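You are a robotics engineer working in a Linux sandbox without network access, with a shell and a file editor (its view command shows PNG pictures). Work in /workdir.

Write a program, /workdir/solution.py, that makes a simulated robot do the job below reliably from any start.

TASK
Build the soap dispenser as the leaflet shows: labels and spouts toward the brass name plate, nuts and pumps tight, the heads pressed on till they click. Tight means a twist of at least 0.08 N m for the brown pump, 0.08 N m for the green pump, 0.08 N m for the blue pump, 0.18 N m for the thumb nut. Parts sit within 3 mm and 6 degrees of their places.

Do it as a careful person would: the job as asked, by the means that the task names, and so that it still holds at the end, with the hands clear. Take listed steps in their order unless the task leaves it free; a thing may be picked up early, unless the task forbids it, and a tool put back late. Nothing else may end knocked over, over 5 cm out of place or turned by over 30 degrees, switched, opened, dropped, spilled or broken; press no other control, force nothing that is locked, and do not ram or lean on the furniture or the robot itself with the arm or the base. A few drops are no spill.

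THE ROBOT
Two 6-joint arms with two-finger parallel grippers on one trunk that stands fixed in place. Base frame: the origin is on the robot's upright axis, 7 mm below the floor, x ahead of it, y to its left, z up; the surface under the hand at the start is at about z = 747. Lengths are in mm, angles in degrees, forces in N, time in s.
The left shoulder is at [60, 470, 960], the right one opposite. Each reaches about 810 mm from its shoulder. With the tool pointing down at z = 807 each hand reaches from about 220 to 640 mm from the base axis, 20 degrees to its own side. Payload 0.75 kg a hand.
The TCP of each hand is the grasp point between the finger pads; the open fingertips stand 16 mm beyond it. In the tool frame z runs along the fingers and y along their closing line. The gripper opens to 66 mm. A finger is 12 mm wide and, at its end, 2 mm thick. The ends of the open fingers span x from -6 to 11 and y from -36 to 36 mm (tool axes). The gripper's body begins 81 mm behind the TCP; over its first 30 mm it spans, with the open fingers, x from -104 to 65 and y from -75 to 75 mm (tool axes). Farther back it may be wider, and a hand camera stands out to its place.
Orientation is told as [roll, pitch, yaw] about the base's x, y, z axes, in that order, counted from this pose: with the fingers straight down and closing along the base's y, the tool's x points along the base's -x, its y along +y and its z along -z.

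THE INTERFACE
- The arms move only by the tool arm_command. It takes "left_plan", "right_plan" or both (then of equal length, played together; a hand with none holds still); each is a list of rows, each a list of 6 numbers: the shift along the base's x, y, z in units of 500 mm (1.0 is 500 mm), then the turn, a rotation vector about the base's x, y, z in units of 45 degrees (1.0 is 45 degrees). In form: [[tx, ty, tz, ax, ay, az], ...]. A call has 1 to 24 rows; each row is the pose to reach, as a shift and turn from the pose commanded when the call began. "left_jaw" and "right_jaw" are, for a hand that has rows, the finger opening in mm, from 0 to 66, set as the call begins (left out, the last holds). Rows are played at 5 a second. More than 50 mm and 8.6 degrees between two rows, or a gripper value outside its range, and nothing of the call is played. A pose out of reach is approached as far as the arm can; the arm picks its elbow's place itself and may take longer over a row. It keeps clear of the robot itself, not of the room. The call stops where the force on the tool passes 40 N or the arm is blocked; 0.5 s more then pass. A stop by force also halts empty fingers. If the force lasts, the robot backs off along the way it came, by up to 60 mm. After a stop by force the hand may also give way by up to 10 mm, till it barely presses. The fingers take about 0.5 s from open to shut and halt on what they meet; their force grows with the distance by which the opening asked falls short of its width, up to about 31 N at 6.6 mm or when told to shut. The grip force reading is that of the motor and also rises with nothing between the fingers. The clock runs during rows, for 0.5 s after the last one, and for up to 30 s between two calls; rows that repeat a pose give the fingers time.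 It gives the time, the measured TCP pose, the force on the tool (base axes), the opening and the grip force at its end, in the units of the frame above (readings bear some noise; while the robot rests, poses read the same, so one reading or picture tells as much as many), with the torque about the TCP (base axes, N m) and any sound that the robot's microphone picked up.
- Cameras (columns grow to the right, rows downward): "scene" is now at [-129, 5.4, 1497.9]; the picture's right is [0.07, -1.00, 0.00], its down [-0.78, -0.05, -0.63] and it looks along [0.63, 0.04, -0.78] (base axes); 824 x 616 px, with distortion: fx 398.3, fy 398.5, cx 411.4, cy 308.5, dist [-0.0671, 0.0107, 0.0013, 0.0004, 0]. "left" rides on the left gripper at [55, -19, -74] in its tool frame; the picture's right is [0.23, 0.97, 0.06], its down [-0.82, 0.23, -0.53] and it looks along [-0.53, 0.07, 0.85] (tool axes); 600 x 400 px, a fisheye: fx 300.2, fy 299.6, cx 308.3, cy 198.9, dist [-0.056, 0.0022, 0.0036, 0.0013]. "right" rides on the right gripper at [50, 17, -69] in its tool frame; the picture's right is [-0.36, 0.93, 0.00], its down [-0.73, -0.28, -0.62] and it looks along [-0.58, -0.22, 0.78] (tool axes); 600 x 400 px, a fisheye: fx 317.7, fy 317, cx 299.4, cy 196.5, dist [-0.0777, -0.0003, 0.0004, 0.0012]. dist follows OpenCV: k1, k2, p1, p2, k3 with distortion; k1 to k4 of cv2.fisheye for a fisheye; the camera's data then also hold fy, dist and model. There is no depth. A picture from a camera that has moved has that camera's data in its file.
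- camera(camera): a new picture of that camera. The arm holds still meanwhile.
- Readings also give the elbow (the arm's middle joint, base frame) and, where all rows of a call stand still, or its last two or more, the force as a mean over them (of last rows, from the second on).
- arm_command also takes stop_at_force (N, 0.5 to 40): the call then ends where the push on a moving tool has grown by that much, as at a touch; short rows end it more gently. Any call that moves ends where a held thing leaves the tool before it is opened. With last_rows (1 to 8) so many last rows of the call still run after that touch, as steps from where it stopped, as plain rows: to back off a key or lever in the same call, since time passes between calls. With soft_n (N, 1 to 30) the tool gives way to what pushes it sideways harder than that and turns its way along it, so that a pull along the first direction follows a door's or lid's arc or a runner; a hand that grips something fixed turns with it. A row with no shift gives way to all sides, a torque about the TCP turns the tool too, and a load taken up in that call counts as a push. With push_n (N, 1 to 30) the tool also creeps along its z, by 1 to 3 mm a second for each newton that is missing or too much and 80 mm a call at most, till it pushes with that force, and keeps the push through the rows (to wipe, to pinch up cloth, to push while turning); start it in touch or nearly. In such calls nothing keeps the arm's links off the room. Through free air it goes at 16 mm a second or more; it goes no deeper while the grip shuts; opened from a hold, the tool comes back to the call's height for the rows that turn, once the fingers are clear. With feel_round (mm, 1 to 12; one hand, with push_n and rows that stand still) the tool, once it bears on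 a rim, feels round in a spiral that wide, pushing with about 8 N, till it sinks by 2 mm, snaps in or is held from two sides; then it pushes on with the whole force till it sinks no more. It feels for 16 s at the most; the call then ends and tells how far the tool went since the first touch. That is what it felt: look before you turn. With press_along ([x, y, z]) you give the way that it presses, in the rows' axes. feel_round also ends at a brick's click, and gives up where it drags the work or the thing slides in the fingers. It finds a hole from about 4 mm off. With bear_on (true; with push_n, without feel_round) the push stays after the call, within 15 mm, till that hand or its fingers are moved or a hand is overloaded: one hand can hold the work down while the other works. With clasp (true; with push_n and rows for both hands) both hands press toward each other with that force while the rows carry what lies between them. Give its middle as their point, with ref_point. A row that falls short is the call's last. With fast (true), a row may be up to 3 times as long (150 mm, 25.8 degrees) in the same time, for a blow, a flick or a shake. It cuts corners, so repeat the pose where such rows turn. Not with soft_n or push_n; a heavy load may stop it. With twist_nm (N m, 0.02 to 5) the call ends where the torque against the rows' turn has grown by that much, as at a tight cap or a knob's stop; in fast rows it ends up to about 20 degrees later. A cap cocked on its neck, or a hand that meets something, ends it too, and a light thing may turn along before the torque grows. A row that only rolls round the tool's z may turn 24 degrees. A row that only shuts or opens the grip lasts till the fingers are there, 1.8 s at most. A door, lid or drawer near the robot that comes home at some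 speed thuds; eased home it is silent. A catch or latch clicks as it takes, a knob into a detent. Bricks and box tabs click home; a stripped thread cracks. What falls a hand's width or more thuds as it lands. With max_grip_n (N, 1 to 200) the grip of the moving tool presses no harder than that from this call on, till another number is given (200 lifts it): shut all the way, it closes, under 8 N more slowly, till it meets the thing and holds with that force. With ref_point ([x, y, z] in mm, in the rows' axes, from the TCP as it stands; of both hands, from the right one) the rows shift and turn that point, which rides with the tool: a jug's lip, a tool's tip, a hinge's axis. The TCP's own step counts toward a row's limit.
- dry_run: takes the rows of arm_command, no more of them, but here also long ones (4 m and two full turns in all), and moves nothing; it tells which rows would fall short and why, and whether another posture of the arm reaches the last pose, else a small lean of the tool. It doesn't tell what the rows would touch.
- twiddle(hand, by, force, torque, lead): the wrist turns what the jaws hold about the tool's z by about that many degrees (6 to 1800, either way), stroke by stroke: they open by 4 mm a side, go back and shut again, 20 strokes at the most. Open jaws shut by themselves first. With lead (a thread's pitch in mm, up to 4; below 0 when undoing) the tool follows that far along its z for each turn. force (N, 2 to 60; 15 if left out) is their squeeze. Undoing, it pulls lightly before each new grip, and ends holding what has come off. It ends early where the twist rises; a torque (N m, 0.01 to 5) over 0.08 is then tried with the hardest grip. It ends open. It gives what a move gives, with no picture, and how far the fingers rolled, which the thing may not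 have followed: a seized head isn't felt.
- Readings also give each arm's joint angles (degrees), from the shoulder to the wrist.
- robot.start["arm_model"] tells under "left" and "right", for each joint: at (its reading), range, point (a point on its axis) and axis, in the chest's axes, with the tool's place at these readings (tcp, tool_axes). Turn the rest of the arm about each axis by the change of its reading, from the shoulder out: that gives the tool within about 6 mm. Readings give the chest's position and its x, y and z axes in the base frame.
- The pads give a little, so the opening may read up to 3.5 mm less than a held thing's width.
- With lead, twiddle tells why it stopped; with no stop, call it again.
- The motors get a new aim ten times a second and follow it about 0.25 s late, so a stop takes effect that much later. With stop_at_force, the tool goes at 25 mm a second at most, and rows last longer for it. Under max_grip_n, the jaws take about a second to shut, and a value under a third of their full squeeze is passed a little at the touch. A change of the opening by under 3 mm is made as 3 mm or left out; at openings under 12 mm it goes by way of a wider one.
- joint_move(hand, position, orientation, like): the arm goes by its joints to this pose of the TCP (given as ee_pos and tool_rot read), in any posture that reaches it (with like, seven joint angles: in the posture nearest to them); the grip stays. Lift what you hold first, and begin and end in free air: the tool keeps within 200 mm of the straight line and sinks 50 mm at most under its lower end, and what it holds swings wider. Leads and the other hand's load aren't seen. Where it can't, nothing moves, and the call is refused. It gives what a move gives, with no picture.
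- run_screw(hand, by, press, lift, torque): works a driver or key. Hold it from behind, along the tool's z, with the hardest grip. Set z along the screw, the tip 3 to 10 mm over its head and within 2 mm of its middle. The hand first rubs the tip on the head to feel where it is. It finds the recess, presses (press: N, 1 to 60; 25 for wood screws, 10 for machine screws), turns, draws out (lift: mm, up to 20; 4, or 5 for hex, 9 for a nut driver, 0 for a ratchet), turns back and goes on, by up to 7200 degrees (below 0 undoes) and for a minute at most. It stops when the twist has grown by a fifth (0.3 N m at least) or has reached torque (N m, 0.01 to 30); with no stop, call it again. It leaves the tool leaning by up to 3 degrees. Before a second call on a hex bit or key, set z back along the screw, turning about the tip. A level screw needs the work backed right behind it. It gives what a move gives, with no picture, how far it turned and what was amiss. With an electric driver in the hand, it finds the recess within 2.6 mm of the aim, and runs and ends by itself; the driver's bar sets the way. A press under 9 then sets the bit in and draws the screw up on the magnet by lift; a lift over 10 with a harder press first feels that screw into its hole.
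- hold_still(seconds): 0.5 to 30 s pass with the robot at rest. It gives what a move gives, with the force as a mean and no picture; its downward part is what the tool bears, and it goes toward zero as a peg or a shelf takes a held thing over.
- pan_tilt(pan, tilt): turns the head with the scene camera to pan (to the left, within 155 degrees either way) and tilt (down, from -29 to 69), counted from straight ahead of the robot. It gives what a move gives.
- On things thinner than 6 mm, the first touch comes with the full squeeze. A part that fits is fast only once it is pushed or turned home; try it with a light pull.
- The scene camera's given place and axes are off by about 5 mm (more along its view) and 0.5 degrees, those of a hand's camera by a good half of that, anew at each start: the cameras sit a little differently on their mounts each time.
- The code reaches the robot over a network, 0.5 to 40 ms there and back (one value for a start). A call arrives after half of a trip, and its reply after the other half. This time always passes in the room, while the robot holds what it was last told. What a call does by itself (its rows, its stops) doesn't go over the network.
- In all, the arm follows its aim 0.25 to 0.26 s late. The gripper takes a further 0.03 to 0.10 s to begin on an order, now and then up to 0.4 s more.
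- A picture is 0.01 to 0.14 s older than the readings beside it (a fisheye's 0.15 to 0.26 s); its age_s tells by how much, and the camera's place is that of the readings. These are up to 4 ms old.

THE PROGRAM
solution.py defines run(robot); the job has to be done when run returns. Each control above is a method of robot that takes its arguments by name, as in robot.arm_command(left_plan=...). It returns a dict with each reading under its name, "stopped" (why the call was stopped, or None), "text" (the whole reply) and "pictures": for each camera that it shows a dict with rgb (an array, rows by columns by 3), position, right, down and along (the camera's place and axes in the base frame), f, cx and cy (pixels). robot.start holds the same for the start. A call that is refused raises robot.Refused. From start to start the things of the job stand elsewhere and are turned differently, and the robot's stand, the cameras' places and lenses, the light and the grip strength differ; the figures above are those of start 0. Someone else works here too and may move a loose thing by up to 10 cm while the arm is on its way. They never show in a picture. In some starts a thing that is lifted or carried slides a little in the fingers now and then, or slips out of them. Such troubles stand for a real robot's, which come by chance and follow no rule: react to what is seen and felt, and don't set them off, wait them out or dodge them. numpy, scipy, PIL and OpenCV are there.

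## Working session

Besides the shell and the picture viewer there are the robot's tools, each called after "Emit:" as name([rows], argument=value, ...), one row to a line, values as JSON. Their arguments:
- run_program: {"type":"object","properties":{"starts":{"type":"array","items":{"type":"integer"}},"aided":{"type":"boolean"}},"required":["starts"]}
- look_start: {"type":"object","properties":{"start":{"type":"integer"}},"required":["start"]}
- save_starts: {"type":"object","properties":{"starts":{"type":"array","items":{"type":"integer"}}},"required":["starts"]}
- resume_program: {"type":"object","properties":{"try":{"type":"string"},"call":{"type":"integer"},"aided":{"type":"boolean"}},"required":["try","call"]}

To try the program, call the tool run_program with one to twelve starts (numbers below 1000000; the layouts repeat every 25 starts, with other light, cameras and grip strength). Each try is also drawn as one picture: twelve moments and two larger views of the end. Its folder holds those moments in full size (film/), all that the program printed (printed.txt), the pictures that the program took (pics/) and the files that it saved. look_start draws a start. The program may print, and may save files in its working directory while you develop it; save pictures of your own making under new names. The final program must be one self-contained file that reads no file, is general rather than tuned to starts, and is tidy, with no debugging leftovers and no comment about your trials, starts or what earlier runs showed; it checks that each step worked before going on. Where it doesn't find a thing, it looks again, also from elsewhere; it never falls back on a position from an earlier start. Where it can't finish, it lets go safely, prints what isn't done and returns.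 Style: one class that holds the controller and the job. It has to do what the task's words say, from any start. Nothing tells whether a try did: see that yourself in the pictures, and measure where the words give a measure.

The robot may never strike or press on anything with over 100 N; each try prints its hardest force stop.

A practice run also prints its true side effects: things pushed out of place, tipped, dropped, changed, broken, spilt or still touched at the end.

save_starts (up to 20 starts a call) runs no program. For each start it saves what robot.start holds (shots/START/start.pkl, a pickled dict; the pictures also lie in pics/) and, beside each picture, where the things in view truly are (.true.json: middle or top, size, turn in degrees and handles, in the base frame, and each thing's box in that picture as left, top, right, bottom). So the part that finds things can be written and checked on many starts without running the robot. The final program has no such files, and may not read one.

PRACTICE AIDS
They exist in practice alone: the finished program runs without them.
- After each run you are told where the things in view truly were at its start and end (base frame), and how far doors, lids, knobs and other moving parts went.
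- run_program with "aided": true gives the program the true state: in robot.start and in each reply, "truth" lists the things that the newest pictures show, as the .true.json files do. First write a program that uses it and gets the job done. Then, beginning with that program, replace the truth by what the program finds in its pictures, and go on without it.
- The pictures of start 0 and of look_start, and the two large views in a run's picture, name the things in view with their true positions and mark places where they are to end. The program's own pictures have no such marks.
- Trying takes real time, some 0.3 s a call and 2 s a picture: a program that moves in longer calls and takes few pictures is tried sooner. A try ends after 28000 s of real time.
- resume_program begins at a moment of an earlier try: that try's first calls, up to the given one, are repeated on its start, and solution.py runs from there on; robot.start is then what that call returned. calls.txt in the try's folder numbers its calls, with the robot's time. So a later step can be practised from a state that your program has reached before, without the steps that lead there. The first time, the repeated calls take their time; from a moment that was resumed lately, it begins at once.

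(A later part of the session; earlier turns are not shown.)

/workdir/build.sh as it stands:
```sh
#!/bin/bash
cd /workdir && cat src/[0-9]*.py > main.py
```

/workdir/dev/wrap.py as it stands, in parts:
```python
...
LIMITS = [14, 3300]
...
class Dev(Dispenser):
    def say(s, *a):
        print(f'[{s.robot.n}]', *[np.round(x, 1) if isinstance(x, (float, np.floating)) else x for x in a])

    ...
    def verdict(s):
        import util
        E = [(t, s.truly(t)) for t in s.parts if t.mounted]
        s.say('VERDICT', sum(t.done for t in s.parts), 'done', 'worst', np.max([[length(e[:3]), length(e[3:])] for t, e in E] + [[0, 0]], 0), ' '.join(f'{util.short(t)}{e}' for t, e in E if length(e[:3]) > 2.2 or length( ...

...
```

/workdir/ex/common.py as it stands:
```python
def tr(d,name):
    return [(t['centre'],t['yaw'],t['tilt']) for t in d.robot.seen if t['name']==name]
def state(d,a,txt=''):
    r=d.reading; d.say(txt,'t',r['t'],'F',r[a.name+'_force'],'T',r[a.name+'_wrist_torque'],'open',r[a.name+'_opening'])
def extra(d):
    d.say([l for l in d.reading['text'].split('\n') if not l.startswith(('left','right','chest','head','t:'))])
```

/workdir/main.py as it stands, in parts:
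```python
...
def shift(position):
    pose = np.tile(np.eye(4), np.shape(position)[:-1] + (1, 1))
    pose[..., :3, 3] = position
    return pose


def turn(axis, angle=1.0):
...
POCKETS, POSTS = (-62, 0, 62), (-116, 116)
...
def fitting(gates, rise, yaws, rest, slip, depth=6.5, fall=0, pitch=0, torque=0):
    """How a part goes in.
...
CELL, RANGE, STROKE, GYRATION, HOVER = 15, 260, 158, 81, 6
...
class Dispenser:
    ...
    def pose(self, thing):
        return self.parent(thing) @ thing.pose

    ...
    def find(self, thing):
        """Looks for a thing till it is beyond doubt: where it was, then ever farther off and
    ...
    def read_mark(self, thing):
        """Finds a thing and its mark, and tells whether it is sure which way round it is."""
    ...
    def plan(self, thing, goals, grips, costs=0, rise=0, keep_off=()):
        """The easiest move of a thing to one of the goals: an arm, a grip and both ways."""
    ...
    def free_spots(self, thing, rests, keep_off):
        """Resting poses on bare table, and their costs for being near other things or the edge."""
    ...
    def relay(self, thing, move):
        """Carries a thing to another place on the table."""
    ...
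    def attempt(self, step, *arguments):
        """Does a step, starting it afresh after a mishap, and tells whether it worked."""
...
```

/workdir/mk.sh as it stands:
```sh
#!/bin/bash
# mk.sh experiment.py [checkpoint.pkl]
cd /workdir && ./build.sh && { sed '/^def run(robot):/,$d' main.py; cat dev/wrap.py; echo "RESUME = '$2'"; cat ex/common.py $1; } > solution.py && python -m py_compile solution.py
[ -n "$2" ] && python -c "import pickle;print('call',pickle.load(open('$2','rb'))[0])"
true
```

```bash
cd /workdir; for r in 043 044 047 049 053; do ./sm $r | awk '/^==/{r=$2} /click|come down|reach its goal|stopped: None|force on/{print r, $0}'; done | cut -c1-200 | head -60
```

```text
043_start51  1 [80] the right arm was stopped: stopped in row 5 (right hand): the force on the tool passed its limit at 40 N (the readings are from after the stop) | swing<follow_rou
044_start77  1 [63] the right arm was stopped: stopped in row 3 (right hand): the force on the tool passed its limit at 47 N (the readings are from after the stop) | swing<follow_rou
044_start78  1 [720] the right arm was stopped: None | swing<glide<settle<grasp<pick<relay<set_aside<fetch<mount<install
044_start83  1 [257] the right hand has come down on something | swing<glide<settle<grasp<pick<fetch<mount<install
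044_start85  9 [1067] the blue head didn't click | press_home<install
044_start92  1 [308] the right arm was stopped: stopped in row 2 (right hand): the force on the tool passed its limit at 40 N (the readings are from after the stop) | swing<trim<line
044_start96  1 [326] the left hand can't reach its goal | line<lower<sink<mount<install
044_start96  1 [380] the left hand can't reach its goal | line<glide<draw_back<mount<install
044_start96  4 [381] the left hand can't reach its goal | line<glide<retreat<recover
044_start96  1 [532] the right hand can't reach its goal | line<glide<retreat<let_go<tighten<install
044_start97  1 [560] the right hand has come down on something | swing<trim<settle<grasp<pick<relay<set_aside<fetch<mount<install
047_start130  2 [257] the left hand has come down on something | swing<glide<settle<relay<put_down<recover
047_start130  1 [988] the right hand has come down on something | swing<trim<settle<grasp<pick<relay<set_aside<fetch<mount<install
047_start130  1 [1037] the right hand can't reach its goal | line<glide<settle<line_up<mount<install
047_start131  2 [259] the left arm was stopped: None | swing<glide<settle<grasp<pick<relay<set_aside<fetch<mount<install
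049_start144  1 [963] the left hand can't reach its goal | line<glide<settle<line_up<mount<install
049_start150  1 [246] the right hand has come down on something | swing<trim<settle<grasp<pick<fetch<mount<install
053_start152  1 [552] the right hand has come down on something | swing<glide<settle<grasp<pull<set_aside<fetch<mount<install
053_start152  1 [603] the right hand has come down on something | swing<glide<settle<grasp<pick<pick<relay<set_aside<fetch<mount<install
053_start154  3 [719] the left hand has come down on something | swing<glide<settle<grasp<pick<pick<fetch<mount<install
053_start154  1 [983] the left hand has come down on something | swing<glide<settle<grasp<pick<pick<fetch<mount<install
053_start158  1 [980] the right hand has come down on something | swing<trim<settle<grasp<pick<pick<fetch<mount<install
053_start159  1 [429] the left hand has come down on something | swing<glide<settle<grasp<pick<pick<relay<set_aside<fetch<mount<install
053_start159  1 [443] the left hand has come down on something | swing<trim<settle<grasp<pick<pick<relay<set_aside<fetch<mount<install
```

```bash
cd /workdir; cat > ex/cock.py <<'E'
# practice only: the bar is released cocked once, some parts are turned over first
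LIMITS[:] = [25, 4200]
_line_up, _sink = Dev.line_up, Dev.sink
def line_up(d, arm, gate, offset):
    t = arm.load
    if t is d.bar and gate is t.fitting.gates[1] and not hasattr(d, 'good_seat'):
        d.good_seat = t.seat; x = d.dice.choice(POSTS)
        t.seat = t.seat @ shift(X * x) @ turn(Z, d.dice.choice((-.8, .8))) @ shift(-X * x); d.say('COCK', x)
    _line_up(d, arm, gate, offset)
def sink(d, arm, gate, offset):
    t = arm.load; r = _sink(d, arm, gate, offset)
    if t is d.bar and getattr(d, 'good_seat', None) is not None:
        t.seat, d.good_seat = d.good_seat, None; d.say('COCK sink said', r); return True
    return r
Dev.line_up, Dev.sink = line_up, sink
def topple(d, t, *chain):
    for rests in chain:
        d.read_mark(t)
        for k in range(3):
            spots, costs = d.free_spots(t, shift(Z * HOVER) @ rests, d.reserved)
            move = d.plan(t, spots, t.grips, costs)
            if move: break
        else: return d.say('TOPPLE none', t.name)
        t.upset = 1; d.relay(t, move); d.find(t); d.say('TOPPLED', t.name, t.pose[:3, 3], t.pose[:3, 2])
def experiment(d):
    if not hasattr(d, 'dice'):
        d.dice = np.random.default_rng(int(abs(d.reading['left_ee_pos'][0]) * 10 + abs(d.reading['left_force'][0]) * 1000))
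        d.attempt(d.survey); d.attempt(d.place_base); d.toppled = []
    for p in d.parts:
        if p.done or (p.support and not p.support.done) or (p.kind == 'nut' and not d.bar.done): continue
        if p.name in ('blue bottle', 'second nut', 'blue head') and p.name not in d.toppled:
            d.toppled.append(p.name); d.current = p
            chain = dict(bottle=[p.rests[-1] @ p.twins], nut=[p.rests[1:], p.rests[0] @ p.twins[1:]], head=[p.rests[1:3], p.rests[3:]])[p.kind]
            try: topple(d, p, *chain)
            except RuntimeError as e: d.say('TOPPLE trouble', e); d.attempt(d.recover)
        t0 = d.reading['t']
        ok = d.attempt(d.install, p); d.say('RESULT', p.name, 'ok' if ok and p.done else 'FAIL', int(d.reading['t'] - t0))
        if not ok: d.attempt(d.recover)
    for step in (d.recover, d.overview, d.restore_stand, d.overview): d.attempt(step)
    d.verdict()
E
./mk.sh ex/cock.py; df -h /workdir | tail -1
```

```text
/dev/vda        252G   13G   69G  16% /
```

Emit:
run_program(starts=[163,172,173,174,175,176,177,178,179,180,181,182], aided=true)

```text
start 163: the program ran to its end; ended at 2285 s after 1064 calls; force stops 0; side effects: none; picture: runs/055_start163/film.png
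truly, at the start (base frame, mm): dispenser base middle [460.0, 57.0, 810.0], turned 10.0 degrees; brown bottle middle [525.0, 184.0, 811.0], turned 177.0 degrees; green bottle middle [420.0, 382.0, 811.0], turned -120.0 degrees; blue bottle middle [523.0, 277.0, 811.0], turned -96.0 degrees; lock bar middle [289.0, 245.0, 767.0], turned -80.0 degrees; brown pump middle [729.0, -207.0, 766.0], turned 6.0 degrees; brown pump head middle [535.0, -380.0, 760.0], turned 127.0 degrees; green pump middle [692.0, -381.0, 766.0], turned 129.0 degrees; green pump head middle [308.0, -105.0, 760.0], turned -125.0 degrees; blue pump middle [578.0, -296.0, 766.0], turned -20.0 degrees; blue pump head middle [416.0, -254.0, 760.0], turned 89.0 degrees; thumb nut middle [333.0, -368.0, 758.0], turned 175.0 degrees; thumb nut middle [406.0, -113.0, 758.0], turned -115.0 degrees; pump stand middle [658.0, -226.0, 805.0], turned -51.0 degrees; bar rest middle [292.0, 246.0, 757.0], turned -91.0 degrees
truly, at the end (base frame, mm): dispenser base middle [379.0, 75.0, 810.0], turned 36.0 degrees; brown bottle middle [329.0, 38.0, 823.0], turned 35.0 degrees; green bottle middle [379.0, 75.0, 823.0], turned 34.0 degrees; blue bottle middle [429.0, 112.0, 823.0], turned 35.0 degrees; lock bar middle [378.0, 76.0, 860.0], turned 36.0 degrees; brown pump middle [329.0, 38.0, 839.0], turned -29.0 degrees; brown pump head middle [336.0, 29.0, 906.0], turned 37.0 degrees; green pump middle [379.0, 75.0, 839.0], turned -10.0 degrees; green pump head middle [386.0, 66.0, 906.0], turned 37.0 degrees; blue pump middle [429.0, 112.0, 839.0], turned -76.0 degrees; blue pump head middle [436.0, 103.0, 906.0], turned 37.0 degrees; thumb nut middle [286.0, 6.0, 871.0], turned -118.0 degrees; thumb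 nut middle [472.0, 144.0, 871.0], turned -129.0 degrees; bar rest middle [292.0, 246.0, 757.0], turned -91.0 degrees

start 172: the program ran to its end; ended at 2691 s after 1278 calls; force stops 0; side effects: none; picture: runs/055_start172/film.png
truly, at the start (base frame, mm): dispenser base middle [533.0, 43.0, 802.0], turned -166.0 degrees; brown bottle middle [524.0, 378.0, 803.0], turned 29.0 degrees; green bottle middle [617.0, 163.0, 803.0], turned 170.0 degrees; blue bottle middle [555.0, 248.0, 803.0], turned -63.0 degrees; lock bar middle [320.0, 221.0, 759.0], turned -91.0 degrees; brown pump middle [703.0, -267.0, 758.0], turned -150.0 degrees; brown pump head middle [357.0, -75.0, 752.0], turned -163.0 degrees; green pump middle [570.0, -91.0, 758.0], turned -107.0 degrees; green pump head middle [657.0, 231.0, 752.0], turned -9.0 degrees; blue pump middle [372.0, -173.0, 758.0], turned -177.0 degrees; blue pump head middle [519.0, -363.0, 752.0], turned -37.0 degrees; thumb nut middle [529.0, -260.0, 750.0], turned 75.0 degrees; thumb nut middle [478.0, 232.0, 750.0], turned 116.0 degrees; bar rest middle [315.0, 221.0, 749.0], turned -83.0 degrees; pump stand middle [602.0, -161.0, 797.0], turned -36.0 degrees
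truly, at the end (base frame, mm): dispenser base middle [423.0, 85.0, 802.0], turned -139.0 degrees; brown bottle middle [470.0, 126.0, 815.0], turned -142.0 degrees; green bottle middle [423.0, 85.0, 815.0], turned -142.0 degrees; blue bottle middle [375.0, 45.0, 815.0], turned -141.0 degrees; lock bar middle [424.0, 85.0, 852.0], turned 41.0 degrees; brown pump middle [470.0, 126.0, 831.0], turned -56.0 degrees; brown pump head middle [462.0, 135.0, 898.0], turned -140.0 degrees; green pump middle [423.0, 85.0, 831.0], turned -68.0 degrees; green pump head middle [415.0, 94.0, 898.0], turned -139.0 degrees; blue pump middle [375.0, 45.0, 831.0], turned -51.0 degrees; blue pump head middle [368.0, 54.0, 898.0], turned -139.0 degrees; thumb nut middle [334.0, 10.0, 863.0], turned 118.0 degrees; thumb nut middle [511.0, 161.0, 863.0], turned -79.0 degrees; bar rest middle [315.0, 221.0, 749.0], turned -83.0 degrees

start 173: the program ran to its end; ended at 3094 s after 1478 calls; force stops 0; side effects: none; picture: runs/055_start173/film.png
truly, at the start (base frame, mm): dispenser base middle [538.0, 32.0, 801.0], turned -96.0 degrees; brown bottle middle [572.0, 293.0, 801.0], turned -148.0 degrees; green bottle middle [686.0, 559.0, 801.0], turned -113.0 degrees; blue bottle middle [604.0, 409.0, 801.0], turned 25.0 degrees; lock bar middle [430.0, 260.0, 757.0], turned 80.0 degrees; brown pump middle [571.0, -392.0, 756.0], turned -75.0 degrees; brown pump head middle [449.0, -92.0, 750.0], turned -57.0 degrees; green pump middle [630.0, -5.0, 756.0], turned 61.0 degrees; green pump head middle [444.0, -6.0, 750.0], turned -141.0 degrees; blue pump middle [329.0, -311.0, 756.0], turned -73.0 degrees; blue pump head middle [358.0, -97.0, 750.0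], turned 26.0 degrees; thumb nut middle [498.0, -266.0, 748.0], turned -72.0 degrees; thumb nut middle [348.0, -219.0, 748.0], turned -72.0 degrees; bar rest middle [435.0, 262.0, 747.0], turned -98.0 degrees
truly, at the end (base frame, mm): dispenser base middle [570.0, 334.0, 801.0], turned -102.0 degrees; brown bottle middle [583.0, 395.0, 813.0], turned -103.0 degrees; green bottle middle [570.0, 335.0, 813.0], turned -103.0 degrees; blue bottle middle [557.0, 274.0, 813.0], turned -102.0 degrees; lock bar middle [570.0, 334.0, 851.0], turned -102.0 degrees; brown pump middle [583.0, 395.0, 830.0], turned 53.0 degrees; brown pump head middle [571.0, 397.0, 896.0], turned -101.0 degrees; green pump middle [570.0, 335.0, 830.0], turned -107.0 degrees; green pump head middle [558.0, 337.0, 896.0], turned -102.0 degrees; blue pump middle [557.0, 274.0, 830.0], turned -158.0 degrees; blue pump head middle [546.0, 276.0, 896.0], turned -101.0 degrees; thumb nut middle [546.0, 221.0, 862.0], turned -92.0 degrees; thumb nut middle [594.0, 448.0, 862.0], turned 155.0 degrees; bar rest middle [435.0, 262.0, 747.0], turned -98.0 degrees

start 174: the program ran to its end; ended at 2296 s after 1080 calls; force stops 0; side effects: none; picture: runs/055_start174/film.png
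truly, at the start (base frame, mm): dispenser base middle [405.0, -22.0, 795.0], turned -154.0 degrees; brown bottle middle [561.0, 62.0, 796.0], turned -148.0 degrees; green bottle middle [573.0, 343.0, 796.0], turned 140.0 degrees; blue bottle middle [661.0, 163.0, 796.0], turned 174.0 degrees; lock bar middle [408.0, 216.0, 752.0], turned -65.0 degrees; brown pump middle [260.0, -245.0, 751.0], turned 91.0 degrees; brown pump head middle [401.0, -115.0, 745.0], turned 114.0 degrees; green pump middle [545.0, -371.0, 750.0], turned 71.0 degrees; green pump head middle [345.0, -470.0, 745.0], turned -1.0 degrees; blue pump middle [272.0, -355.0, 751.0], turned 152.0 degrees; blue pump head middle [452.0, -419.0, 745.0], turned 25.0 degrees; thumb nut middle [327.0, 163.0, 743.0], turned -53.0 degrees; thumb nut middle [406.0, -297.0, 743.0], turned 47.0 degrees; pump stand middle [569.0, -314.0, 790.0], turned -91.0 degrees; bar rest middle [412.0, 216.0, 742.0], turned -82.0 degrees
truly, at the end (base frame, mm): dispenser base middle [378.0, -107.0, 795.0], turned 167.0 degrees; brown bottle middle [438.0, -121.0, 808.0], turned 167.0 degrees; green bottle middle [378.0, -107.0, 808.0], turned 166.0 degrees; blue bottle middle [317.0, -93.0, 808.0], turned 166.0 degrees; lock bar middle [378.0, -107.0, 845.0], turned 167.0 degrees; brown pump middle [438.0, -121.0, 824.0], turned -83.0 degrees; brown pump head middle [441.0, -110.0, 891.0], turned 167.0 degrees; green pump middle [378.0, -107.0, 824.0], turned 151.0 degrees; green pump head middle [380.0, -96.0, 891.0], turned 168.0 degrees; blue pump middle [317.0, -93.0, 824.0], turned 146.0 degrees; blue pump head middle [320.0, -82.0, 891.0], turned 168.0 degrees; thumb nut middle [265.0, -81.0, 856.0], turned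 129.0 degrees; thumb nut middle [491.0, -133.0, 856.0], turned 18.0 degrees

start 175: the program did not end by itself; ended at 9 s after 5 calls; force stops 0; side effects: none; picture: runs/055_start175/film.png
truly, at the start (base frame, mm): dispenser base middle [348.0, 108.0, 808.0], turned -5.0 degrees; brown bottle middle [416.0, 459.0, 808.0], turned 147.0 degrees; green bottle middle [421.0, 290.0, 808.0], turned -147.0 degrees; blue bottle middle [572.0, 447.0, 808.0], turned -36.0 degrees; lock bar middle [282.0, 335.0, 764.0], turned 100.0 degrees; brown pump middle [465.0, -197.0, 763.0], turned -68.0 degrees; brown pump head middle [305.0, -47.0, 757.0], turned -154.0 degrees; green pump middle [419.0, -451.0, 763.0], turned -59.0 degrees; green pump head middle [502.0, -111.0, 757.0], turned 89.0 degrees; blue pump middle [446.0, 5.0, 763.0], turned -32.0 degrees; blue pump head middle [374.0, -153.0, 757.0], turned -75.0 degrees; thumb nut middle [256.0, -209.0, 755.0], turned -4.0 degrees; thumb nut middle [597.0, -96.0, 755.0], turned -38.0 degrees; pump stand middle [561.0, -245.0, 802.0], turned -70.0 degrees; bar rest middle [283.0, 332.0, 754.0], turned -79.0 degrees; leaflet middle [654.0, 156.0, 879.0], turned -82.0 degrees
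truly, at the end (base frame, mm): dispenser base middle [348.0, 108.0, 808.0], turned -5.0 degrees; brown bottle middle [416.0, 459.0, 808.0], turned 147.0 degrees; green bottle middle [421.0, 290.0, 808.0], turned -147.0 degrees; blue bottle middle [572.0, 447.0, 808.0], turned -36.0 degrees; lock bar middle [282.0, 335.0, 764.0], turned 100.0 degrees; brown pump middle [465.0, -197.0, 763.0], turned -68.0 degrees; brown pump head middle [305.0, -47.0, 757.0], turned -154.0 degrees; green pump middle [419.0, -451.0, 763.0], turned -59.0 degrees; green pump head middle [502.0, -111.0, 757.0], turned 89.0 degrees; blue pump middle [446.0, 5.0, 763.0], turned -32.0 degrees; blue pump head middle [374.0, -153.0, 757.0], turned -75.0 degrees; thumb nut middle [256.0, -209.0, 755.0], turned -4.0 degrees; thumb nut middle [597.0, -96.0, 755.0], turned -38.0 degrees; bar rest middle [283.0, 332.0, 754.0], turned -79.0 degrees

start 176: the program ran to its end; ended at 2362 s after 1126 calls; force stops 0; side effects: none; picture: runs/055_start176/film.png
truly, at the start (base frame, mm): dispenser base middle [466.0, 64.0, 806.0], turned -70.0 degrees; brown bottle middle [481.0, 271.0, 806.0], turned 21.0 degrees; green bottle middle [567.0, 326.0, 806.0], turned -4.0 degrees; blue bottle middle [404.0, 238.0, 806.0], turned -84.0 degrees; lock bar middle [429.0, 439.0, 762.0], turned -128.0 degrees; brown pump middle [387.0, -229.0, 761.0], turned -54.0 degrees; brown pump head middle [569.0, -76.0, 755.0], turned -70.0 degrees; green pump middle [674.0, -150.0, 760.0], turned -59.0 degrees; green pump head middle [567.0, 153.0, 755.0], turned -30.0 degrees; blue pump middle [487.0, -336.0, 761.0], turned -50.0 degrees; blue pump head middle [671.0, 77.0,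 755.0], turned -10.0 degrees; thumb nut middle [601.0, 67.0, 753.0], turned -65.0 degrees; thumb nut middle [325.0, 10.0, 753.0], turned -88.0 degrees; bar rest middle [424.0, 436.0, 752.0], turned -114.0 degrees; pump stand middle [616.0, -226.0, 800.0], turned -88.0 degrees
truly, at the end (base frame, mm): dispenser base middle [335.0, 30.0, 806.0], turned -67.0 degrees; brown bottle middle [310.0, 87.0, 818.0], turned -68.0 degrees; green bottle middle [335.0, 30.0, 818.0], turned -68.0 degrees; blue bottle middle [360.0, -27.0, 818.0], turned -68.0 degrees; lock bar middle [337.0, 29.0, 855.0], turned 113.0 degrees; brown pump middle [310.0, 87.0, 834.0], turned -138.0 degrees; brown pump head middle [300.0, 82.0, 901.0], turned -66.0 degrees; green pump middle [335.0, 30.0, 834.0], turned 178.0 degrees; green pump head middle [325.0, 25.0, 901.0], turned -66.0 degrees; blue pump middle [360.0, -27.0, 834.0], turned -45.0 degrees; blue pump head middle [349.0, -32.0, 901.0], turned -66.0 degrees; thumb nut middle [289.0, 136.0, 866.0], turned 26.0 degrees; thumb nut middle [382.0, -77.0, 866.0], turned 83.0 degrees; bar rest middle [424.0, 436.0, 752.0], turned -114.0 degrees

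start 177: the program ran to its end; ended at 2859 s after 1359 calls; force stops 0; side effects: none; picture: runs/055_start177/film.png
truly, at the start (base frame, mm): dispenser base middle [396.0, 54.0, 802.0], turned 172.0 degrees; brown bottle middle [643.0, 50.0, 802.0], turned -112.0 degrees; green bottle middle [574.0, 253.0, 802.0], turned -53.0 degrees; blue bottle middle [630.0, 445.0, 802.0], turned 14.0 degrees; lock bar middle [276.0, 311.0, 758.0], turned -104.0 degrees; brown pump middle [620.0, -64.0, 757.0], turned -165.0 degrees; brown pump head middle [361.0, -94.0, 751.0], turned -59.0 degrees; green pump middle [369.0, -188.0, 757.0], turned -122.0 degrees; green pump head middle [449.0, -111.0, 751.0], turned -173.0 degrees; blue pump middle [701.0, -313.0, 757.0], turned 113.0 degrees; blue pump head middle [514.0, -198.0, 751.0], turned 94.0 degrees; thumb nut middle [425.0, -367.0, 749.0], turned 139.0 degrees; thumb nut middle [504.0, -310.0, 749.0], turned -92.0 degrees; bar rest middle [275.0, 308.0, 748.0], turned -83.0 degrees; pump stand middle [638.0, -287.0, 796.0], turned -86.0 degrees
truly, at the end (base frame, mm): dispenser base middle [385.0, 106.0, 802.0], turned -163.0 degrees; brown bottle middle [444.0, 124.0, 814.0], turned -165.0 degrees; green bottle middle [386.0, 107.0, 814.0], turned -163.0 degrees; blue bottle middle [326.0, 89.0, 814.0], turned -164.0 degrees; lock bar middle [384.0, 106.0, 851.0], turned -163.0 degrees; brown pump middle [444.0, 124.0, 830.0], turned 92.0 degrees; brown pump head middle [441.0, 135.0, 897.0], turned -162.0 degrees; green pump middle [386.0, 107.0, 830.0], turned -84.0 degrees; green pump head middle [382.0, 118.0, 897.0], turned -162.0 degrees; blue pump middle [326.0, 89.0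, 830.0], turned -116.0 degrees; blue pump head middle [323.0, 100.0, 897.0], turned -163.0 degrees; thumb nut middle [496.0, 140.0, 862.0], turned -158.0 degrees; thumb nut middle [274.0, 73.0, 862.0], turned 90.0 degrees; bar rest middle [275.0, 308.0, 748.0], turned -83.0 degrees

start 178: the program ran to its end; ended at 2485 s after 1137 calls; force stops 0; side effects: none; picture: runs/055_start178/film.png
truly, at the start (base frame, mm): dispenser base middle [519.0, 157.0, 792.0], turned -46.0 degrees; brown bottle middle [613.0, 536.0, 792.0], turned -20.0 degrees; green bottle middle [311.0, 187.0, 792.0], turned -31.0 degrees; blue bottle middle [364.0, 337.0, 792.0], turned -178.0 degrees; lock bar middle [281.0, 422.0, 748.0], turned 86.0 degrees; brown pump middle [415.0, -75.0, 747.0], turned -147.0 degrees; brown pump head middle [358.0, -180.0, 741.0], turned 175.0 degrees; green pump middle [351.0, 39.0, 747.0], turned -152.0 degrees; green pump head middle [289.0, -70.0, 741.0], turned 157.0 degrees; blue pump middle [602.0, -246.0, 747.0], turned 154.0 degrees; blue pump head middle [320.0, -287.0, 741.0], turned 40.0 degrees; thumb nut middle [518.0, -378.0, 739.0], turned -156.0 degrees; thumb nut middle [300.0, 102.0, 739.0], turned -160.0 degrees; bar rest middle [283.0, 416.0, 738.0], turned -87.0 degrees; pump stand middle [538.0, -112.0, 786.0], turned -117.0 degrees; leaflet middle [742.0, 252.0, 864.0], turned -85.0 degrees
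truly, at the end (base frame, mm): dispenser base middle [463.0, 234.0, 792.0], turned -78.0 degrees; brown bottle middle [450.0, 294.0, 804.0], turned -80.0 degrees; green bottle middle [463.0, 233.0, 804.0], turned -80.0 degrees; blue bottle middle [476.0, 172.0, 804.0], turned -80.0 degrees; lock bar middle [462.0, 233.0, 842.0], turned -79.0 degrees; brown pump middle [450.0, 294.0, 821.0], turned 33.0 degrees; brown pump head middle [439.0, 292.0, 888.0], turned -78.0 degrees; green pump middle [463.0, 233.0, 821.0], turned 144.0 degrees; green pump head middle [451.0, 231.0, 888.0], turned -79.0 degrees; blue pump middle [476.0, 172.0, 821.0], turned -124.0 degrees; blue pump head middle [464.0, 170.0, 887.0], turned -77.0 degrees; thumb nut middle [486.0, 120.0, 853.0], turned 114.0 degrees; thumb nut middle [440.0, 347.0, 853.0], turned -169.0 degrees; bar rest middle [283.0, 416.0, 738.0], turned -87.0 degrees

start 179: the program ran to its end; ended at 2590 s after 1241 calls; force stops 0; side effects: none; picture: runs/055_start179/film.png
truly, at the start (base frame, mm): dispenser base middle [355.0, 68.0, 809.0], turned 6.0 degrees; brown bottle middle [395.0, 345.0, 809.0], turned 18.0 degrees; green bottle middle [338.0, 438.0, 809.0], turned -62.0 degrees; blue bottle middle [497.0, 348.0, 809.0], turned 143.0 degrees; lock bar middle [317.0, 257.0, 765.0], turned 113.0 degrees; brown pump middle [601.0, -203.0, 764.0], turned -94.0 degrees; brown pump head middle [372.0, -318.0, 758.0], turned 83.0 degrees; green pump middle [350.0, -43.0, 764.0], turned 161.0 degrees; green pump head middle [480.0, -380.0, 758.0], turned -99.0 degrees; blue pump middle [466.0, -285.0, 764.0], turned -7.0 degrees; blue pump head middle [552.0, -55.0, 758.0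], turned -166.0 degrees; thumb nut middle [346.0, -174.0, 756.0], turned 49.0 degrees; thumb nut middle [228.0, 199.0, 756.0], turned 70.0 degrees; pump stand middle [550.0, -161.0, 803.0], turned -32.0 degrees; bar rest middle [321.0, 256.0, 755.0], turned -83.0 degrees; leaflet middle [728.0, 102.0, 881.0], turned -78.0 degrees
truly, at the end (base frame, mm): dispenser base middle [346.0, 54.0, 809.0], turned 15.0 degrees; brown bottle middle [286.0, 37.0, 821.0], turned 14.0 degrees; green bottle middle [346.0, 54.0, 821.0], turned 14.0 degrees; blue bottle middle [405.0, 70.0, 821.0], turned 14.0 degrees; lock bar middle [347.0, 55.0, 858.0], turned 15.0 degrees; brown pump middle [286.0, 37.0, 837.0], turned 158.0 degrees; brown pump head middle [289.0, 26.0, 904.0], turned 16.0 degrees; green pump middle [346.0, 54.0, 837.0], turned -145.0 degrees; green pump head middle [349.0, 42.0, 904.0], turned 16.0 degrees; blue pump middle [405.0, 70.0, 837.0], turned -96.0 degrees; blue pump head middle [408.0, 59.0, 904.0], turned 15.0 degrees; thumb nut middle [234.0, 23.0, 869.0], turned -25.0 degrees; thumb nut middle [458.0, 84.0, 869.0], turned -163.0 degrees; bar rest middle [321.0, 256.0, 755.0], turned -83.0 degrees

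start 180: the program ran to its end; ended at 2753 s after 1325 calls; force stops 0; side effects: none; picture: runs/055_start180/film.png
truly, at the start (base frame, mm): dispenser base middle [439.0, 4.0, 792.0], turned -100.0 degrees; brown bottle middle [477.0, 389.0, 792.0], turned -15.0 degrees; green bottle middle [529.0, 202.0, 792.0], turned -147.0 degrees; blue bottle middle [680.0, 416.0, 792.0], turned -132.0 degrees; lock bar middle [341.0, 364.0, 748.0], turned 96.0 degrees; brown pump middle [422.0, -394.0, 747.0], turned 180.0 degrees; brown pump head middle [243.0, -340.0, 741.0], turned -173.0 degrees; green pump middle [566.0, -340.0, 747.0], turned 75.0 degrees; green pump head middle [535.0, 10.0, 741.0], turned -142.0 degrees; blue pump middle [525.0, -379.0, 747.0], turned -32.0 degrees; blue pump head middle [289.0, -126.0, 741.0], turned 42.0 degrees; thumb nut middle [285.0, 60.0, 739.0], turned 15.0 degrees; thumb nut middle [600.0, 81.0, 739.0], turned -177.0 degrees; pump stand middle [444.0, -298.0, 786.0], turned -70.0 degrees; bar rest middle [341.0, 359.0, 738.0], turned -84.0 degrees; leaflet middle [772.0, -44.0, 864.0], turned -96.0 degrees
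truly, at the end (base frame, mm): dispenser base middle [354.0, 40.0, 792.0], turned -94.0 degrees; brown bottle middle [358.0, 102.0, 804.0], turned -94.0 degrees; green bottle middle [354.0, 40.0, 804.0], turned -96.0 degrees; blue bottle middle [350.0, -22.0, 804.0], turned -96.0 degrees; lock bar middle [353.0, 40.0, 842.0], turned 86.0 degrees; brown pump middle [358.0, 102.0, 821.0], turned -93.0 degrees; brown pump head middle [346.0, 103.0, 888.0], turned -93.0 degrees; green pump middle [354.0, 40.0, 821.0], turned -169.0 degrees; green pump head middle [343.0, 40.0, 888.0], turned -93.0 degrees; blue pump middle [350.0, -22.0, 821.0], turned 135.0 degrees; blue pump head middle [338.0, -21.0, 887.0], turned -94.0 degrees; thumb nut middle [362.0, 156.0, 853.0], turned -20.0 degrees; thumb nut middle [347.0, -76.0, 853.0], turned -123.0 degrees; bar rest middle [342.0, 360.0, 738.0], turned -84.0 degrees; pump stand middle [442.0, -296.0, 786.0], turned -71.0 degrees

start 181: the program did not end by itself; ended at 35 s after 12 calls; force stops 0; side effects: none; picture: runs/055_start181/film.png
truly, at the start (base frame, mm): dispenser base middle [461.0, 60.0, 801.0], turned -96.0 degrees; brown bottle middle [456.0, 309.0, 801.0], turned 151.0 degrees; green bottle middle [269.0, 164.0, 801.0], turned 140.0 degrees; blue bottle middle [307.0, 82.0, 801.0], turned 139.0 degrees; lock bar middle [328.0, 327.0, 757.0], turned -81.0 degrees; brown pump middle [518.0, -288.0, 756.0], turned -145.0 degrees; brown pump head middle [309.0, -74.0, 750.0], turned -147.0 degrees; green pump middle [257.0, -247.0, 756.0], turned 118.0 degrees; green pump head middle [439.0, -117.0, 750.0], turned -166.0 degrees; blue pump middle [661.0, -320.0, 756.0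], turned -136.0 degrees; blue pump head middle [377.0, -298.0, 750.0], turned 12.0 degrees; thumb nut middle [280.0, 12.0, 748.0], turned 90.0 degrees; thumb nut middle [347.0, -161.0, 748.0], turned -51.0 degrees; pump stand middle [561.0, -273.0, 795.0], turned -66.0 degrees; bar rest middle [323.0, 324.0, 747.0], turned -91.0 degrees
truly, at the end (base frame, mm): dispenser base middle [461.0, 60.0, 801.0], turned -96.0 degrees; brown bottle middle [456.0, 309.0, 801.0], turned 151.0 degrees; green bottle middle [269.0, 164.0, 801.0], turned 140.0 degrees; blue bottle middle [307.0, 82.0, 801.0], turned 139.0 degrees; lock bar middle [328.0, 327.0, 757.0], turned -81.0 degrees; brown pump middle [518.0, -288.0, 756.0], turned -145.0 degrees; brown pump head middle [309.0, -74.0, 750.0], turned -147.0 degrees; green pump middle [257.0, -247.0, 756.0], turned 118.0 degrees; green pump head middle [439.0, -117.0, 750.0], turned -166.0 degrees; blue pump middle [661.0, -320.0, 756.0], turned -136.0 degrees; blue pump head middle [377.0, -298.0, 750.0], turned 12.0 degrees; thumb nut middle [280.0, 12.0, 748.0], turned 90.0 degrees; thumb nut middle [347.0, -161.0, 748.0], turned -51.0 degrees; pump stand middle [561.0, -273.0, 795.0], turned -66.0 degrees

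start 182: the program ran to its end; ended at 2303 s after 1080 calls; force stops 0; side effects: none; picture: runs/055_start182/film.png
truly, at the start (base frame, mm): dispenser base middle [543.0, -98.0, 791.0], turned 120.0 degrees; brown bottle middle [291.0, -90.0, 791.0], turned -151.0 degrees; green bottle middle [584.0, 334.0, 791.0], turned -74.0 degrees; blue bottle middle [486.0, 326.0, 791.0], turned 19.0 degrees; lock bar middle [302.0, 187.0, 747.0], turned 101.0 degrees; brown pump middle [273.0, -302.0, 746.0], turned 83.0 degrees; brown pump head middle [436.0, -288.0, 740.0], turned -137.0 degrees; green pump middle [501.0, -266.0, 746.0], turned 43.0 degrees; green pump head middle [391.0, -566.0, 740.0], turned -55.0 degrees; blue pump middle [315.0, -257.0, 746.0], turned -113.0 degrees; blue pump head middle [329.0, -532.0, 740.0], turned 90.0 degrees; thumb nut middle [370.0, -81.0, 738.0], turned 75.0 degrees; thumb nut middle [371.0, -242.0, 738.0], turned 6.0 degrees; pump stand middle [541.0, -446.0, 785.0], turned -39.0 degrees; bar rest middle [303.0, 182.0, 737.0], turned -77.0 degrees; leaflet middle [771.0, -153.0, 863.0], turned -92.0 degrees
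truly, at the end (base frame, mm): dispenser base middle [437.0, -133.0, 791.0], turned 131.0 degrees; brown bottle middle [478.0, -179.0, 803.0], turned 130.0 degrees; green bottle middle [437.0, -132.0, 803.0], turned 129.0 degrees; blue bottle middle [396.0, -86.0, 803.0], turned 129.0 degrees; lock bar middle [437.0, -134.0, 841.0], turned -49.0 degrees; brown pump middle [478.0, -179.0, 820.0], turned -32.0 degrees; brown pump head middle [487.0, -171.0, 886.0], turned 132.0 degrees; green pump middle [437.0, -132.0, 820.0], turned 144.0 degrees; green pump head middle [446.0, -125.0, 886.0], turned 131.0 degrees; blue pump middle [396.0, -86.0, 820.0], turned 116.0 degrees; blue pump head middle [405.0, -78.0, 886.0], turned 131.0 degrees; thumb nut middle [514.0, -220.0, 852.0], turned 115.0 degrees; thumb nut middle [361.0, -46.0, 852.0], turned 59.0 degrees; pump stand middle [541.0, -446.0, 785.0], turned -39.0 degrees; coffee spoon middle [256.0, 782.0, 747.0], turned -86.0 degrees; green tea carton middle [370.0, 815.0, 764.0], turned -82.0 degrees
```

```bash
cd /workdir; for s in 175 181; do ls -la --time-style=full-iso runs/055_start$s; cat runs/055_start$s/printed.txt; tail -5 runs/055_start$s/dev.txt; cat runs/055_start$s/calls.txt; done; ls -la runs/054_start161; free -m; nproc; cat /sys/fs/cgroup/memory.max /sys/fs/cgroup/memory.events 2>/dev/null; dmesg 2>/dev/null | tail
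```

```text
total 3792
drwxr-xr-x   4 agent agent    4096 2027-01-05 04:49:37.205076871 +0000 .
drwxr-xr-x 200 agent agent    4096 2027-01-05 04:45:26.622350553 +0000 ..
-rw-r--r--   1 agent agent      92 1970-01-01 00:00:00.000000000 +0000 calls.txt
-rw-r--r--   1 agent agent    1014 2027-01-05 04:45:37.273066751 +0000 dev.txt
drwxr-xr-x   2 agent agent    4096 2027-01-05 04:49:37.085076866 +0000 film
-rw-r--r--   1 agent agent  752207 1970-01-01 00:00:00.000000000 +0000 film.png
drwxr-xr-x   2 agent agent    4096 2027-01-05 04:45:14.691339949 +0000 pics
-rw-r--r--   1 agent agent       0 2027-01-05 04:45:06.932117539 +0000 printed.txt
-rw-r--r--   1 agent agent  128377 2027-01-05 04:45:06.545409453 +0000 solution.py
-rw-r--r--   1 agent agent 2969788 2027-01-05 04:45:08.493065537 +0000 start.pkl
[5]   seek brown head [308. -63. 739.] [64 99 49  0  0  0]
[5]   seek brown head [268. 393. 739.] [56 86 41  6  0  0]
[5]   seek green head [ 490. -117.  739.] [69 97 51  0  0  0]
[5]   seek blue head [ 387. -156.  739.] [74 97 57  0  0  0]
[5]   seek first nut [ 254. -215.  739.] [84 99 61  0  0  0]
1 1.3 s pan_tilt
2 3.9 s arm_command
3 6.4 s arm_command
4 9.0 s arm_command
5 9.0 s camera
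total 4024
drwxr-xr-x   5 agent agent    4096 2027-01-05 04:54:49.469090042 +0000 .
drwxr-xr-x 200 agent agent    4096 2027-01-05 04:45:26.622350553 +0000 ..
-rw-r--r--   1 agent agent     232 1970-01-01 00:00:00.000000000 +0000 calls.txt
-rw-r--r--   1 agent agent    1313 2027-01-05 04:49:42.969077114 +0000 dev.txt
drwxr-xr-x   2 agent agent    4096 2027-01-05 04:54:49.313090035 +0000 film
-rw-r--r--   1 agent agent  978919 1970-01-01 00:00:00.000000000 +0000 film.png
-rw-r--r--   1 agent agent    6345 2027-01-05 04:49:42.950102473 +0000 looks.pkl
drwxr-xr-x   2 agent agent    4096 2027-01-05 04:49:42.949077113 +0000 o
drwxr-xr-x   2 agent agent    4096 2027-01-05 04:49:52.289077507 +0000 pics
-rw-r--r--   1 agent agent       0 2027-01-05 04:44:53.367483567 +0000 printed.txt
-rw-r--r--   1 agent agent  128377 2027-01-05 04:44:53.061988389 +0000 solution.py
-rw-r--r--   1 agent agent 2969677 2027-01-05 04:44:54.577290453 +0000 start.pkl
[5] scene lf:84 base:79 st:59 bar:74 rB:79 gB:68 bB:75 rP:67 gP:68 rH:77 gH:71 bH:72 1N:84 2N:86
[8]   seek green head [ 437. -137.  734.] [45 65 35  0  0  0]
[8]   seek blue head [ 370. -296.  734.] [72 97 57  0  0  0]
[8]   seek blue head [ 372. -291.  734.] [46 90 36  0  0  0]
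[8] left base:74 st:64 bar:92 rB:61 gB:59 bB:65 rP:62 gH:45 bH:73 1N:78 2N:69
1 1.3 s pan_tilt
2 3.8 s arm_command
3 6.2 s arm_command
4 9.3 s arm_command
5 9.3 s camera
6 20.1 s arm_command
7 23.7 s arm_command
8 23.7 s camera
9 27.0 s arm_command
10 30.8 s arm_command
11 34.4 s arm_command
12 35.0 s camera
total 132
drwxr-xr-x   4 agent agent   4096 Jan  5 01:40 .
drwxr-xr-x 200 agent agent   4096 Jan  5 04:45 ..
drwxr-xr-x   2 agent agent   4096 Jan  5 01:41 .link
drwxr-xr-x   2 agent agent   4096 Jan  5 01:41 pics
-rw-r--r--   1 agent agent      0 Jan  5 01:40 printed.txt
-rw-r--r--   1 agent agent 117354 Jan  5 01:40 solution.py
               total        used        free      shared  buff/cache   available
Mem:            3984         416        2886          13         959        3568
Swap:              0           0           0
2
```

```bash
cd /workdir; ./sm 055; for d in runs/055_start*; do echo == $d; grep -E 'COCK sink|TOPPLE|RESULT (blue bottle|second nut|blue head|lock bar)' $d/dev.txt | sed -E 's/\[ ?[0-9]+\.[^]]*\] \[/[/' | tr -s ' ' | tr '\n' ' '; echo;  grep -A1 'seated lock bar' $d/dev.txt | grep -v '^--' | paste - - | tr -s ' ' | cut -c1-160; done
```

```text
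== 055_start163 [1064] VERDICT 12 done worst [1.67 2.6 ]  0
== 055_start172 [1278] VERDICT 12 done worst [1.57 2.58]  0
 1 [442] the lock bar doesn't sit in its place | install
 1 [1158] the blue head isn't where it was | confirm<grasp<pick<relay<set_aside<fetch<mount<install
== 055_start173 [1478] VERDICT 12 done worst [1.54 1.24]  0
 1 [261] the blue bottle isn't where it was | confirm<grasp<pick<relay<set_aside<fetch<mount<install
 1 [316] the left arm was stopped: stopped in row 11 (left hand): the held thing left the tool | swing<follow_route<travel<fetch<mount<install
 1 [472] the lock bar doesn't sit in its place | install
 1 [736] the left arm was stopped: stopped in row 5 (left hand): the held thing left the tool | swing<glide<pick<fetch<mount<install
== 055_start174 [1080] VERDICT 12 done worst [1.49 1.42]  0
 1 [377] the lock bar doesn't sit in its place | install
== 055_start175  0
== 055_start176 [1126] VERDICT 12 done worst [2.16 2.13]  0
 1 [435] the first nut has slid in the fingers | check_hold<line_up<line_up<mount<install
== 055_start177 [1359] VERDICT 12 done worst [1.39 1.89]  0
 1 [382] the lock bar doesn't sit in its place | install
 1 [453] the first nut has slid in the fingers | check_hold<line_up<line_up<mount<install
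 1 [554] the second nut isn't where it was | confirm<grasp<pick<relay<set_aside<fetch<mount<install
 1 [604] the second nut isn't where it was | confirm<grasp<pick<fetch<mount<install
== 055_start178 [1137] VERDICT 12 done worst [1.77 1.66]  0
 2 [168] the blue bottle isn't where it was | confirm<grasp<pick<relay<set_aside<fetch<mount<install
== 055_start179 [1241] VERDICT 12 done worst [1.57 1.01]  0
 1 [66] the brown pump isn't where it was | confirm<grasp<pick<relay<set_aside<clear_way<place_base
 1 [373] the lock bar doesn't sit in its place | install
== 055_start180 [1325] VERDICT 12 done worst [1.43 2.72]  0
 1 [109] the brown pump isn't where it was | confirm<grasp<pick<relay<set_aside<clear_way<place_base
 1 [384] the lock bar doesn't sit in its place | install
 1 [1063] the brown head isn't where it was | confirm<come_over<press_home<install
== 055_start181  0
== 055_start182 [1080] VERDICT 12 done worst [2.18 2.43]  0
== runs/055_start163
[252] TOPPLED blue bottle [0.24 0.97 0.01] [305] RESULT blue bottle ok 130 [335] COCK sink said False [340] RESULT lock bar ok 63 [435] TOPPLE none second nut [567] RESULT second nut ok 246 [989] TOPPLE none blue head [1057] RESULT blue head ok 145 
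[340] seated lock bar [-0.06 0.22 0.11 -0.28 -0.24 -0.02] 74 93	[340] truly [-1.36 0.61 0.49 0. -0.05]
== runs/055_start172
[317] TOPPLED blue bottle [-0.15 0.99 0. ] [379] RESULT blue bottle ok 130 [435] COCK sink said False [484] RESULT lock bar ok 174 [586] TOPPLE none second nut [695] RESULT second nut ok 229 [1131] TOPPLED blue head [ 0.57 0.82 -0. ] [1155] TOPPLED blue head [-0. -0.05 -1. ] [1271] RESULT blue head ok 225 
[440] seated lock bar [-0.91 1.13 6.77 1.69 -2.46 0.99] 76 91	[440] truly [-0.69 -2.08 7.5 4. 1.34]
[442] seated lock bar [-0.8 1.57 7.47 2.21 -2.36 1.26] 80 91	[442] truly [-0.68 -2.05 7.5 4. 1.37]
[445] seated lock bar [-0.8 1.66 7.62 2.19 -2.35 1.3 ] 80 91	[445] truly [-0.67 -2.03 7.5 4. 1.42]
[484] seated lock bar [ 1.05 0.1 -0.66 0.38 0.41 -0.04] 76 91	[484] truly [-0.88 0.83 0.5 0. -0.14]
== runs/055_start173
[258] TOPPLED blue bottle [ 0.96 -0.26 -0.01] [439] RESULT blue bottle ok 454 [465] COCK sink said False [538] RESULT lock bar ok 141 [682] TOPPLE trouble the second nut isn't where it was [849] RESULT second nut ok 341 [1386] TOPPLED blue head [-0.95 -0.32 -0.01] [1386] TOPPLE none blue head [1472] RESULT blue head ok 162 
[470] seated lock bar [ 0.94 -0.86 5.96 -3.05 2.92 0.42] 71 91	[470] truly [0.55 1.89 7.5 4. 0.58]
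[472] seated lock bar [ 1.56 -0.92 6.29 -2.99 5.23 -0.18] 72 91	[472] truly [0.55 1.9 7.5 4. 0.56]
[475] seated lock bar [ 1.58 -0.94 6.17 -3.04 5.41 -0.27] 75 91	[475] truly [0.55 1.9 7.5 4. 0.53]
[538] seated lock bar [ 0.15 -0.94 -0.66 -0.15 -0.69 0.3 ] 77 91	[538] truly [ 0.95 -0.06 0.5 0. -0.25]
== runs/055_start174
[257] TOPPLE trouble the left arm was stopped: stopped in row 5 (left hand): the held thing left the tool; the commanded pose is now the measured one [323] RESULT blue bottle ok 145 [370] COCK sink said False [414] RESULT lock bar ok 173 [525] TOPPLE none second nut [638] RESULT second nut ok 223 [1024] TOPPLE none blue head [1073] RESULT blue head ok 101 
[375] seated lock bar [ 0.56 -1.81 6.68 1.07 -3.58 -0.8 ] 78 92	[375] truly [-0.95 2.95 7.5 4. -0.98]
[377] seated lock bar [ 0.66 -2.12 7.44 1.98 -3.52 -1.11] 84 92	[377] truly [-0.95 2.98 7.5 4. -1.03]
[380] seated lock bar [ 0.65 -2.19 7.47 2.09 -3.47 -1.21] 85 92	[380] truly [-0.95 3.01 7.5 4. -1.06]
[414] seated lock bar [-0.4 -0.29 -0.17 0.14 0.06 0.12] 82 92	[414] truly [ 0.65 0.29 0.5 0. -0.13]
== runs/055_start175

== runs/055_start176
[285] TOPPLED blue bottle [-0.42 -0.91 0. ] [348] RESULT blue bottle ok 132 [399] COCK sink said False [404] RESULT lock bar ok 95 [522] TOPPLE none second nut [620] RESULT second nut ok 223 [1036] TOPPLED blue head [ 0.77 0.64 -0. ] [1036] TOPPLE none blue head [1119] RESULT blue head ok 170 
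[404] seated lock bar [ 0.74 -0.01 -0.31 -0.68 0.87 0.2 ] 71 90	[404] truly [ 1.16 0.7 -0.5 0. 0.3 ]
== runs/055_start177
[270] TOPPLED blue bottle [-0.01 -1. 0. ] [332] RESULT blue bottle ok 139 [375] COCK sink said False [426] RESULT lock bar ok 143 [547] TOPPLE trouble the second nut isn't where it was [721] RESULT second nut ok 385 [1230] TOPPLED blue head [-0.45 0.89 -0. ] [1253] TOPPLED blue head [-0. -0. -1.] [1352] RESULT blue head ok 186 
[380] seated lock bar [ 0.25 2.4 7.28 -2.28 -4.07 0.68] 90 90	[380] truly [ 0.15 -4.06 6.5 5. 0.81]
[382] seated lock bar [-0.03 2.21 8.32 -2.89 -4.28 1.05] 84 90	[382] truly [ 0.15 -4.01 6.5 5. 0.89]
[385] seated lock bar [ 0. 2.02 8.8 -3.27 -4.27 1.04] 85 90	[385] truly [ 0.14 -3.93 6.51 5. 0.91]
[426] seated lock bar [ 0.11 -0.25 0.1 -0.7 -0.04 0.01] 87 90	[426] truly [ 1.46 0.81 -0.5 0. 0.34]
== runs/055_start178
[164] TOPPLED blue bottle [-0.08 1. 0.02] [233] RESULT blue bottle ok 195 [275] COCK sink said True [280] RESULT lock bar ok 85 [373] TOPPLE none second nut [488] RESULT second nut ok 248 [991] TOPPLED blue head [-0.64 0.77 0. ] [1014] TOPPLED blue head [-0. -0. -1.] [1131] RESULT blue head ok 238 
[280] seated lock bar [ 0.14 0.68 0.14 -0. 0.47 -0.38] 78 88	[280] truly [ 0.99 -0.01 0.5 0. 0.2 ]
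== runs/055_start179
[261] TOPPLED blue bottle [-0.22 -0.98 0. ] [309] RESULT blue bottle ok 95 [366] COCK sink said False [431] RESULT lock bar ok 228 [559] TOPPLE none second nut [673] RESULT second nut ok 242 [1103] TOPPLED blue head [-0.21 0.98 0. ] [1126] TOPPLED blue head [-0. -0. -1.] [1234] RESULT blue head ok 216 
[371] seated lock bar [-0.35 -2.66 5.96 4.48 4.79 1.9 ] 77 92	[371] truly [-0.45 -5.22 6.49 6. 2.54]
[373] seated lock bar [-0.22 -3.02 7.48 4.06 3.86 2.62] 70 92	[373] truly [-0.46 -5.21 6.49 6. 2.75]
[376] seated lock bar [-0.12 -3.35 7.32 4.11 3.88 2.62] 70 92	[376] truly [-0.47 -5.22 6.49 6. 2.86]
[431] seated lock bar [ 0.11 0.11 -0.19 0.04 -0.01 -0.05] 88 92	[431] truly [ 0.62 -0.28 -0.5 0. -0.17]
== runs/055_start180
[276] TOPPLED blue bottle [-0.07 -1. 0. ] [342] RESULT blue bottle ok 136 [376] COCK sink said False [423] RESULT lock bar ok 155 [547] TOPPLED second nut [ 0.3 0.96 -0. ] [572] TOPPLED second nut [-0. -0. -1.] [699] RESULT second nut ok 293 [1263] TOPPLE none blue head [1318] RESULT blue head ok 97 
[381] seated lock bar [-0.63 1.17 6.45 2.59 -2.16 0.27] 80 88	[381] truly [-0.86 -2.21 7.5 5. 0.25]
[384] seated lock bar [-0.8 1.53 7.76 3.17 -1.14 0.63] 82 88	[384] truly [-0.87 -2.19 7.5 5. 0.23]
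[387] seated lock bar [-0.84 1.67 7.86 3.2 -1.04 0.69] 81 88	[387] truly [-0.88 -2.18 7.5 5. 0.22]
[423] seated lock bar [-0.52 0.26 -0.48 -0.16 0.64 -0.04] 80 88	[423] truly [-0.06 -0.99 0.5 0. -0.67]
== runs/055_start181

== runs/055_start182
[242] TOPPLED blue bottle [-0.1 1. -0. ] [269] RESULT blue bottle ok 72 [316] COCK sink said True [324] RESULT lock bar ok 119 [425] TOPPLE none second nut [548] RESULT second nut ok 226 [941] TOPPLED blue head [ 0.31 -0.95 0.01] [966] TOPPLED blue head [ 0.01 -0.03 -1. ] [1073] RESULT blue head ok 220 
[324] seated lock bar [ 0.37 1.15 0.1 -0.78 0.71 0.3 ] 73 92	[324] truly [ 0.22 -0.13 0.5 0. 0.16]
```

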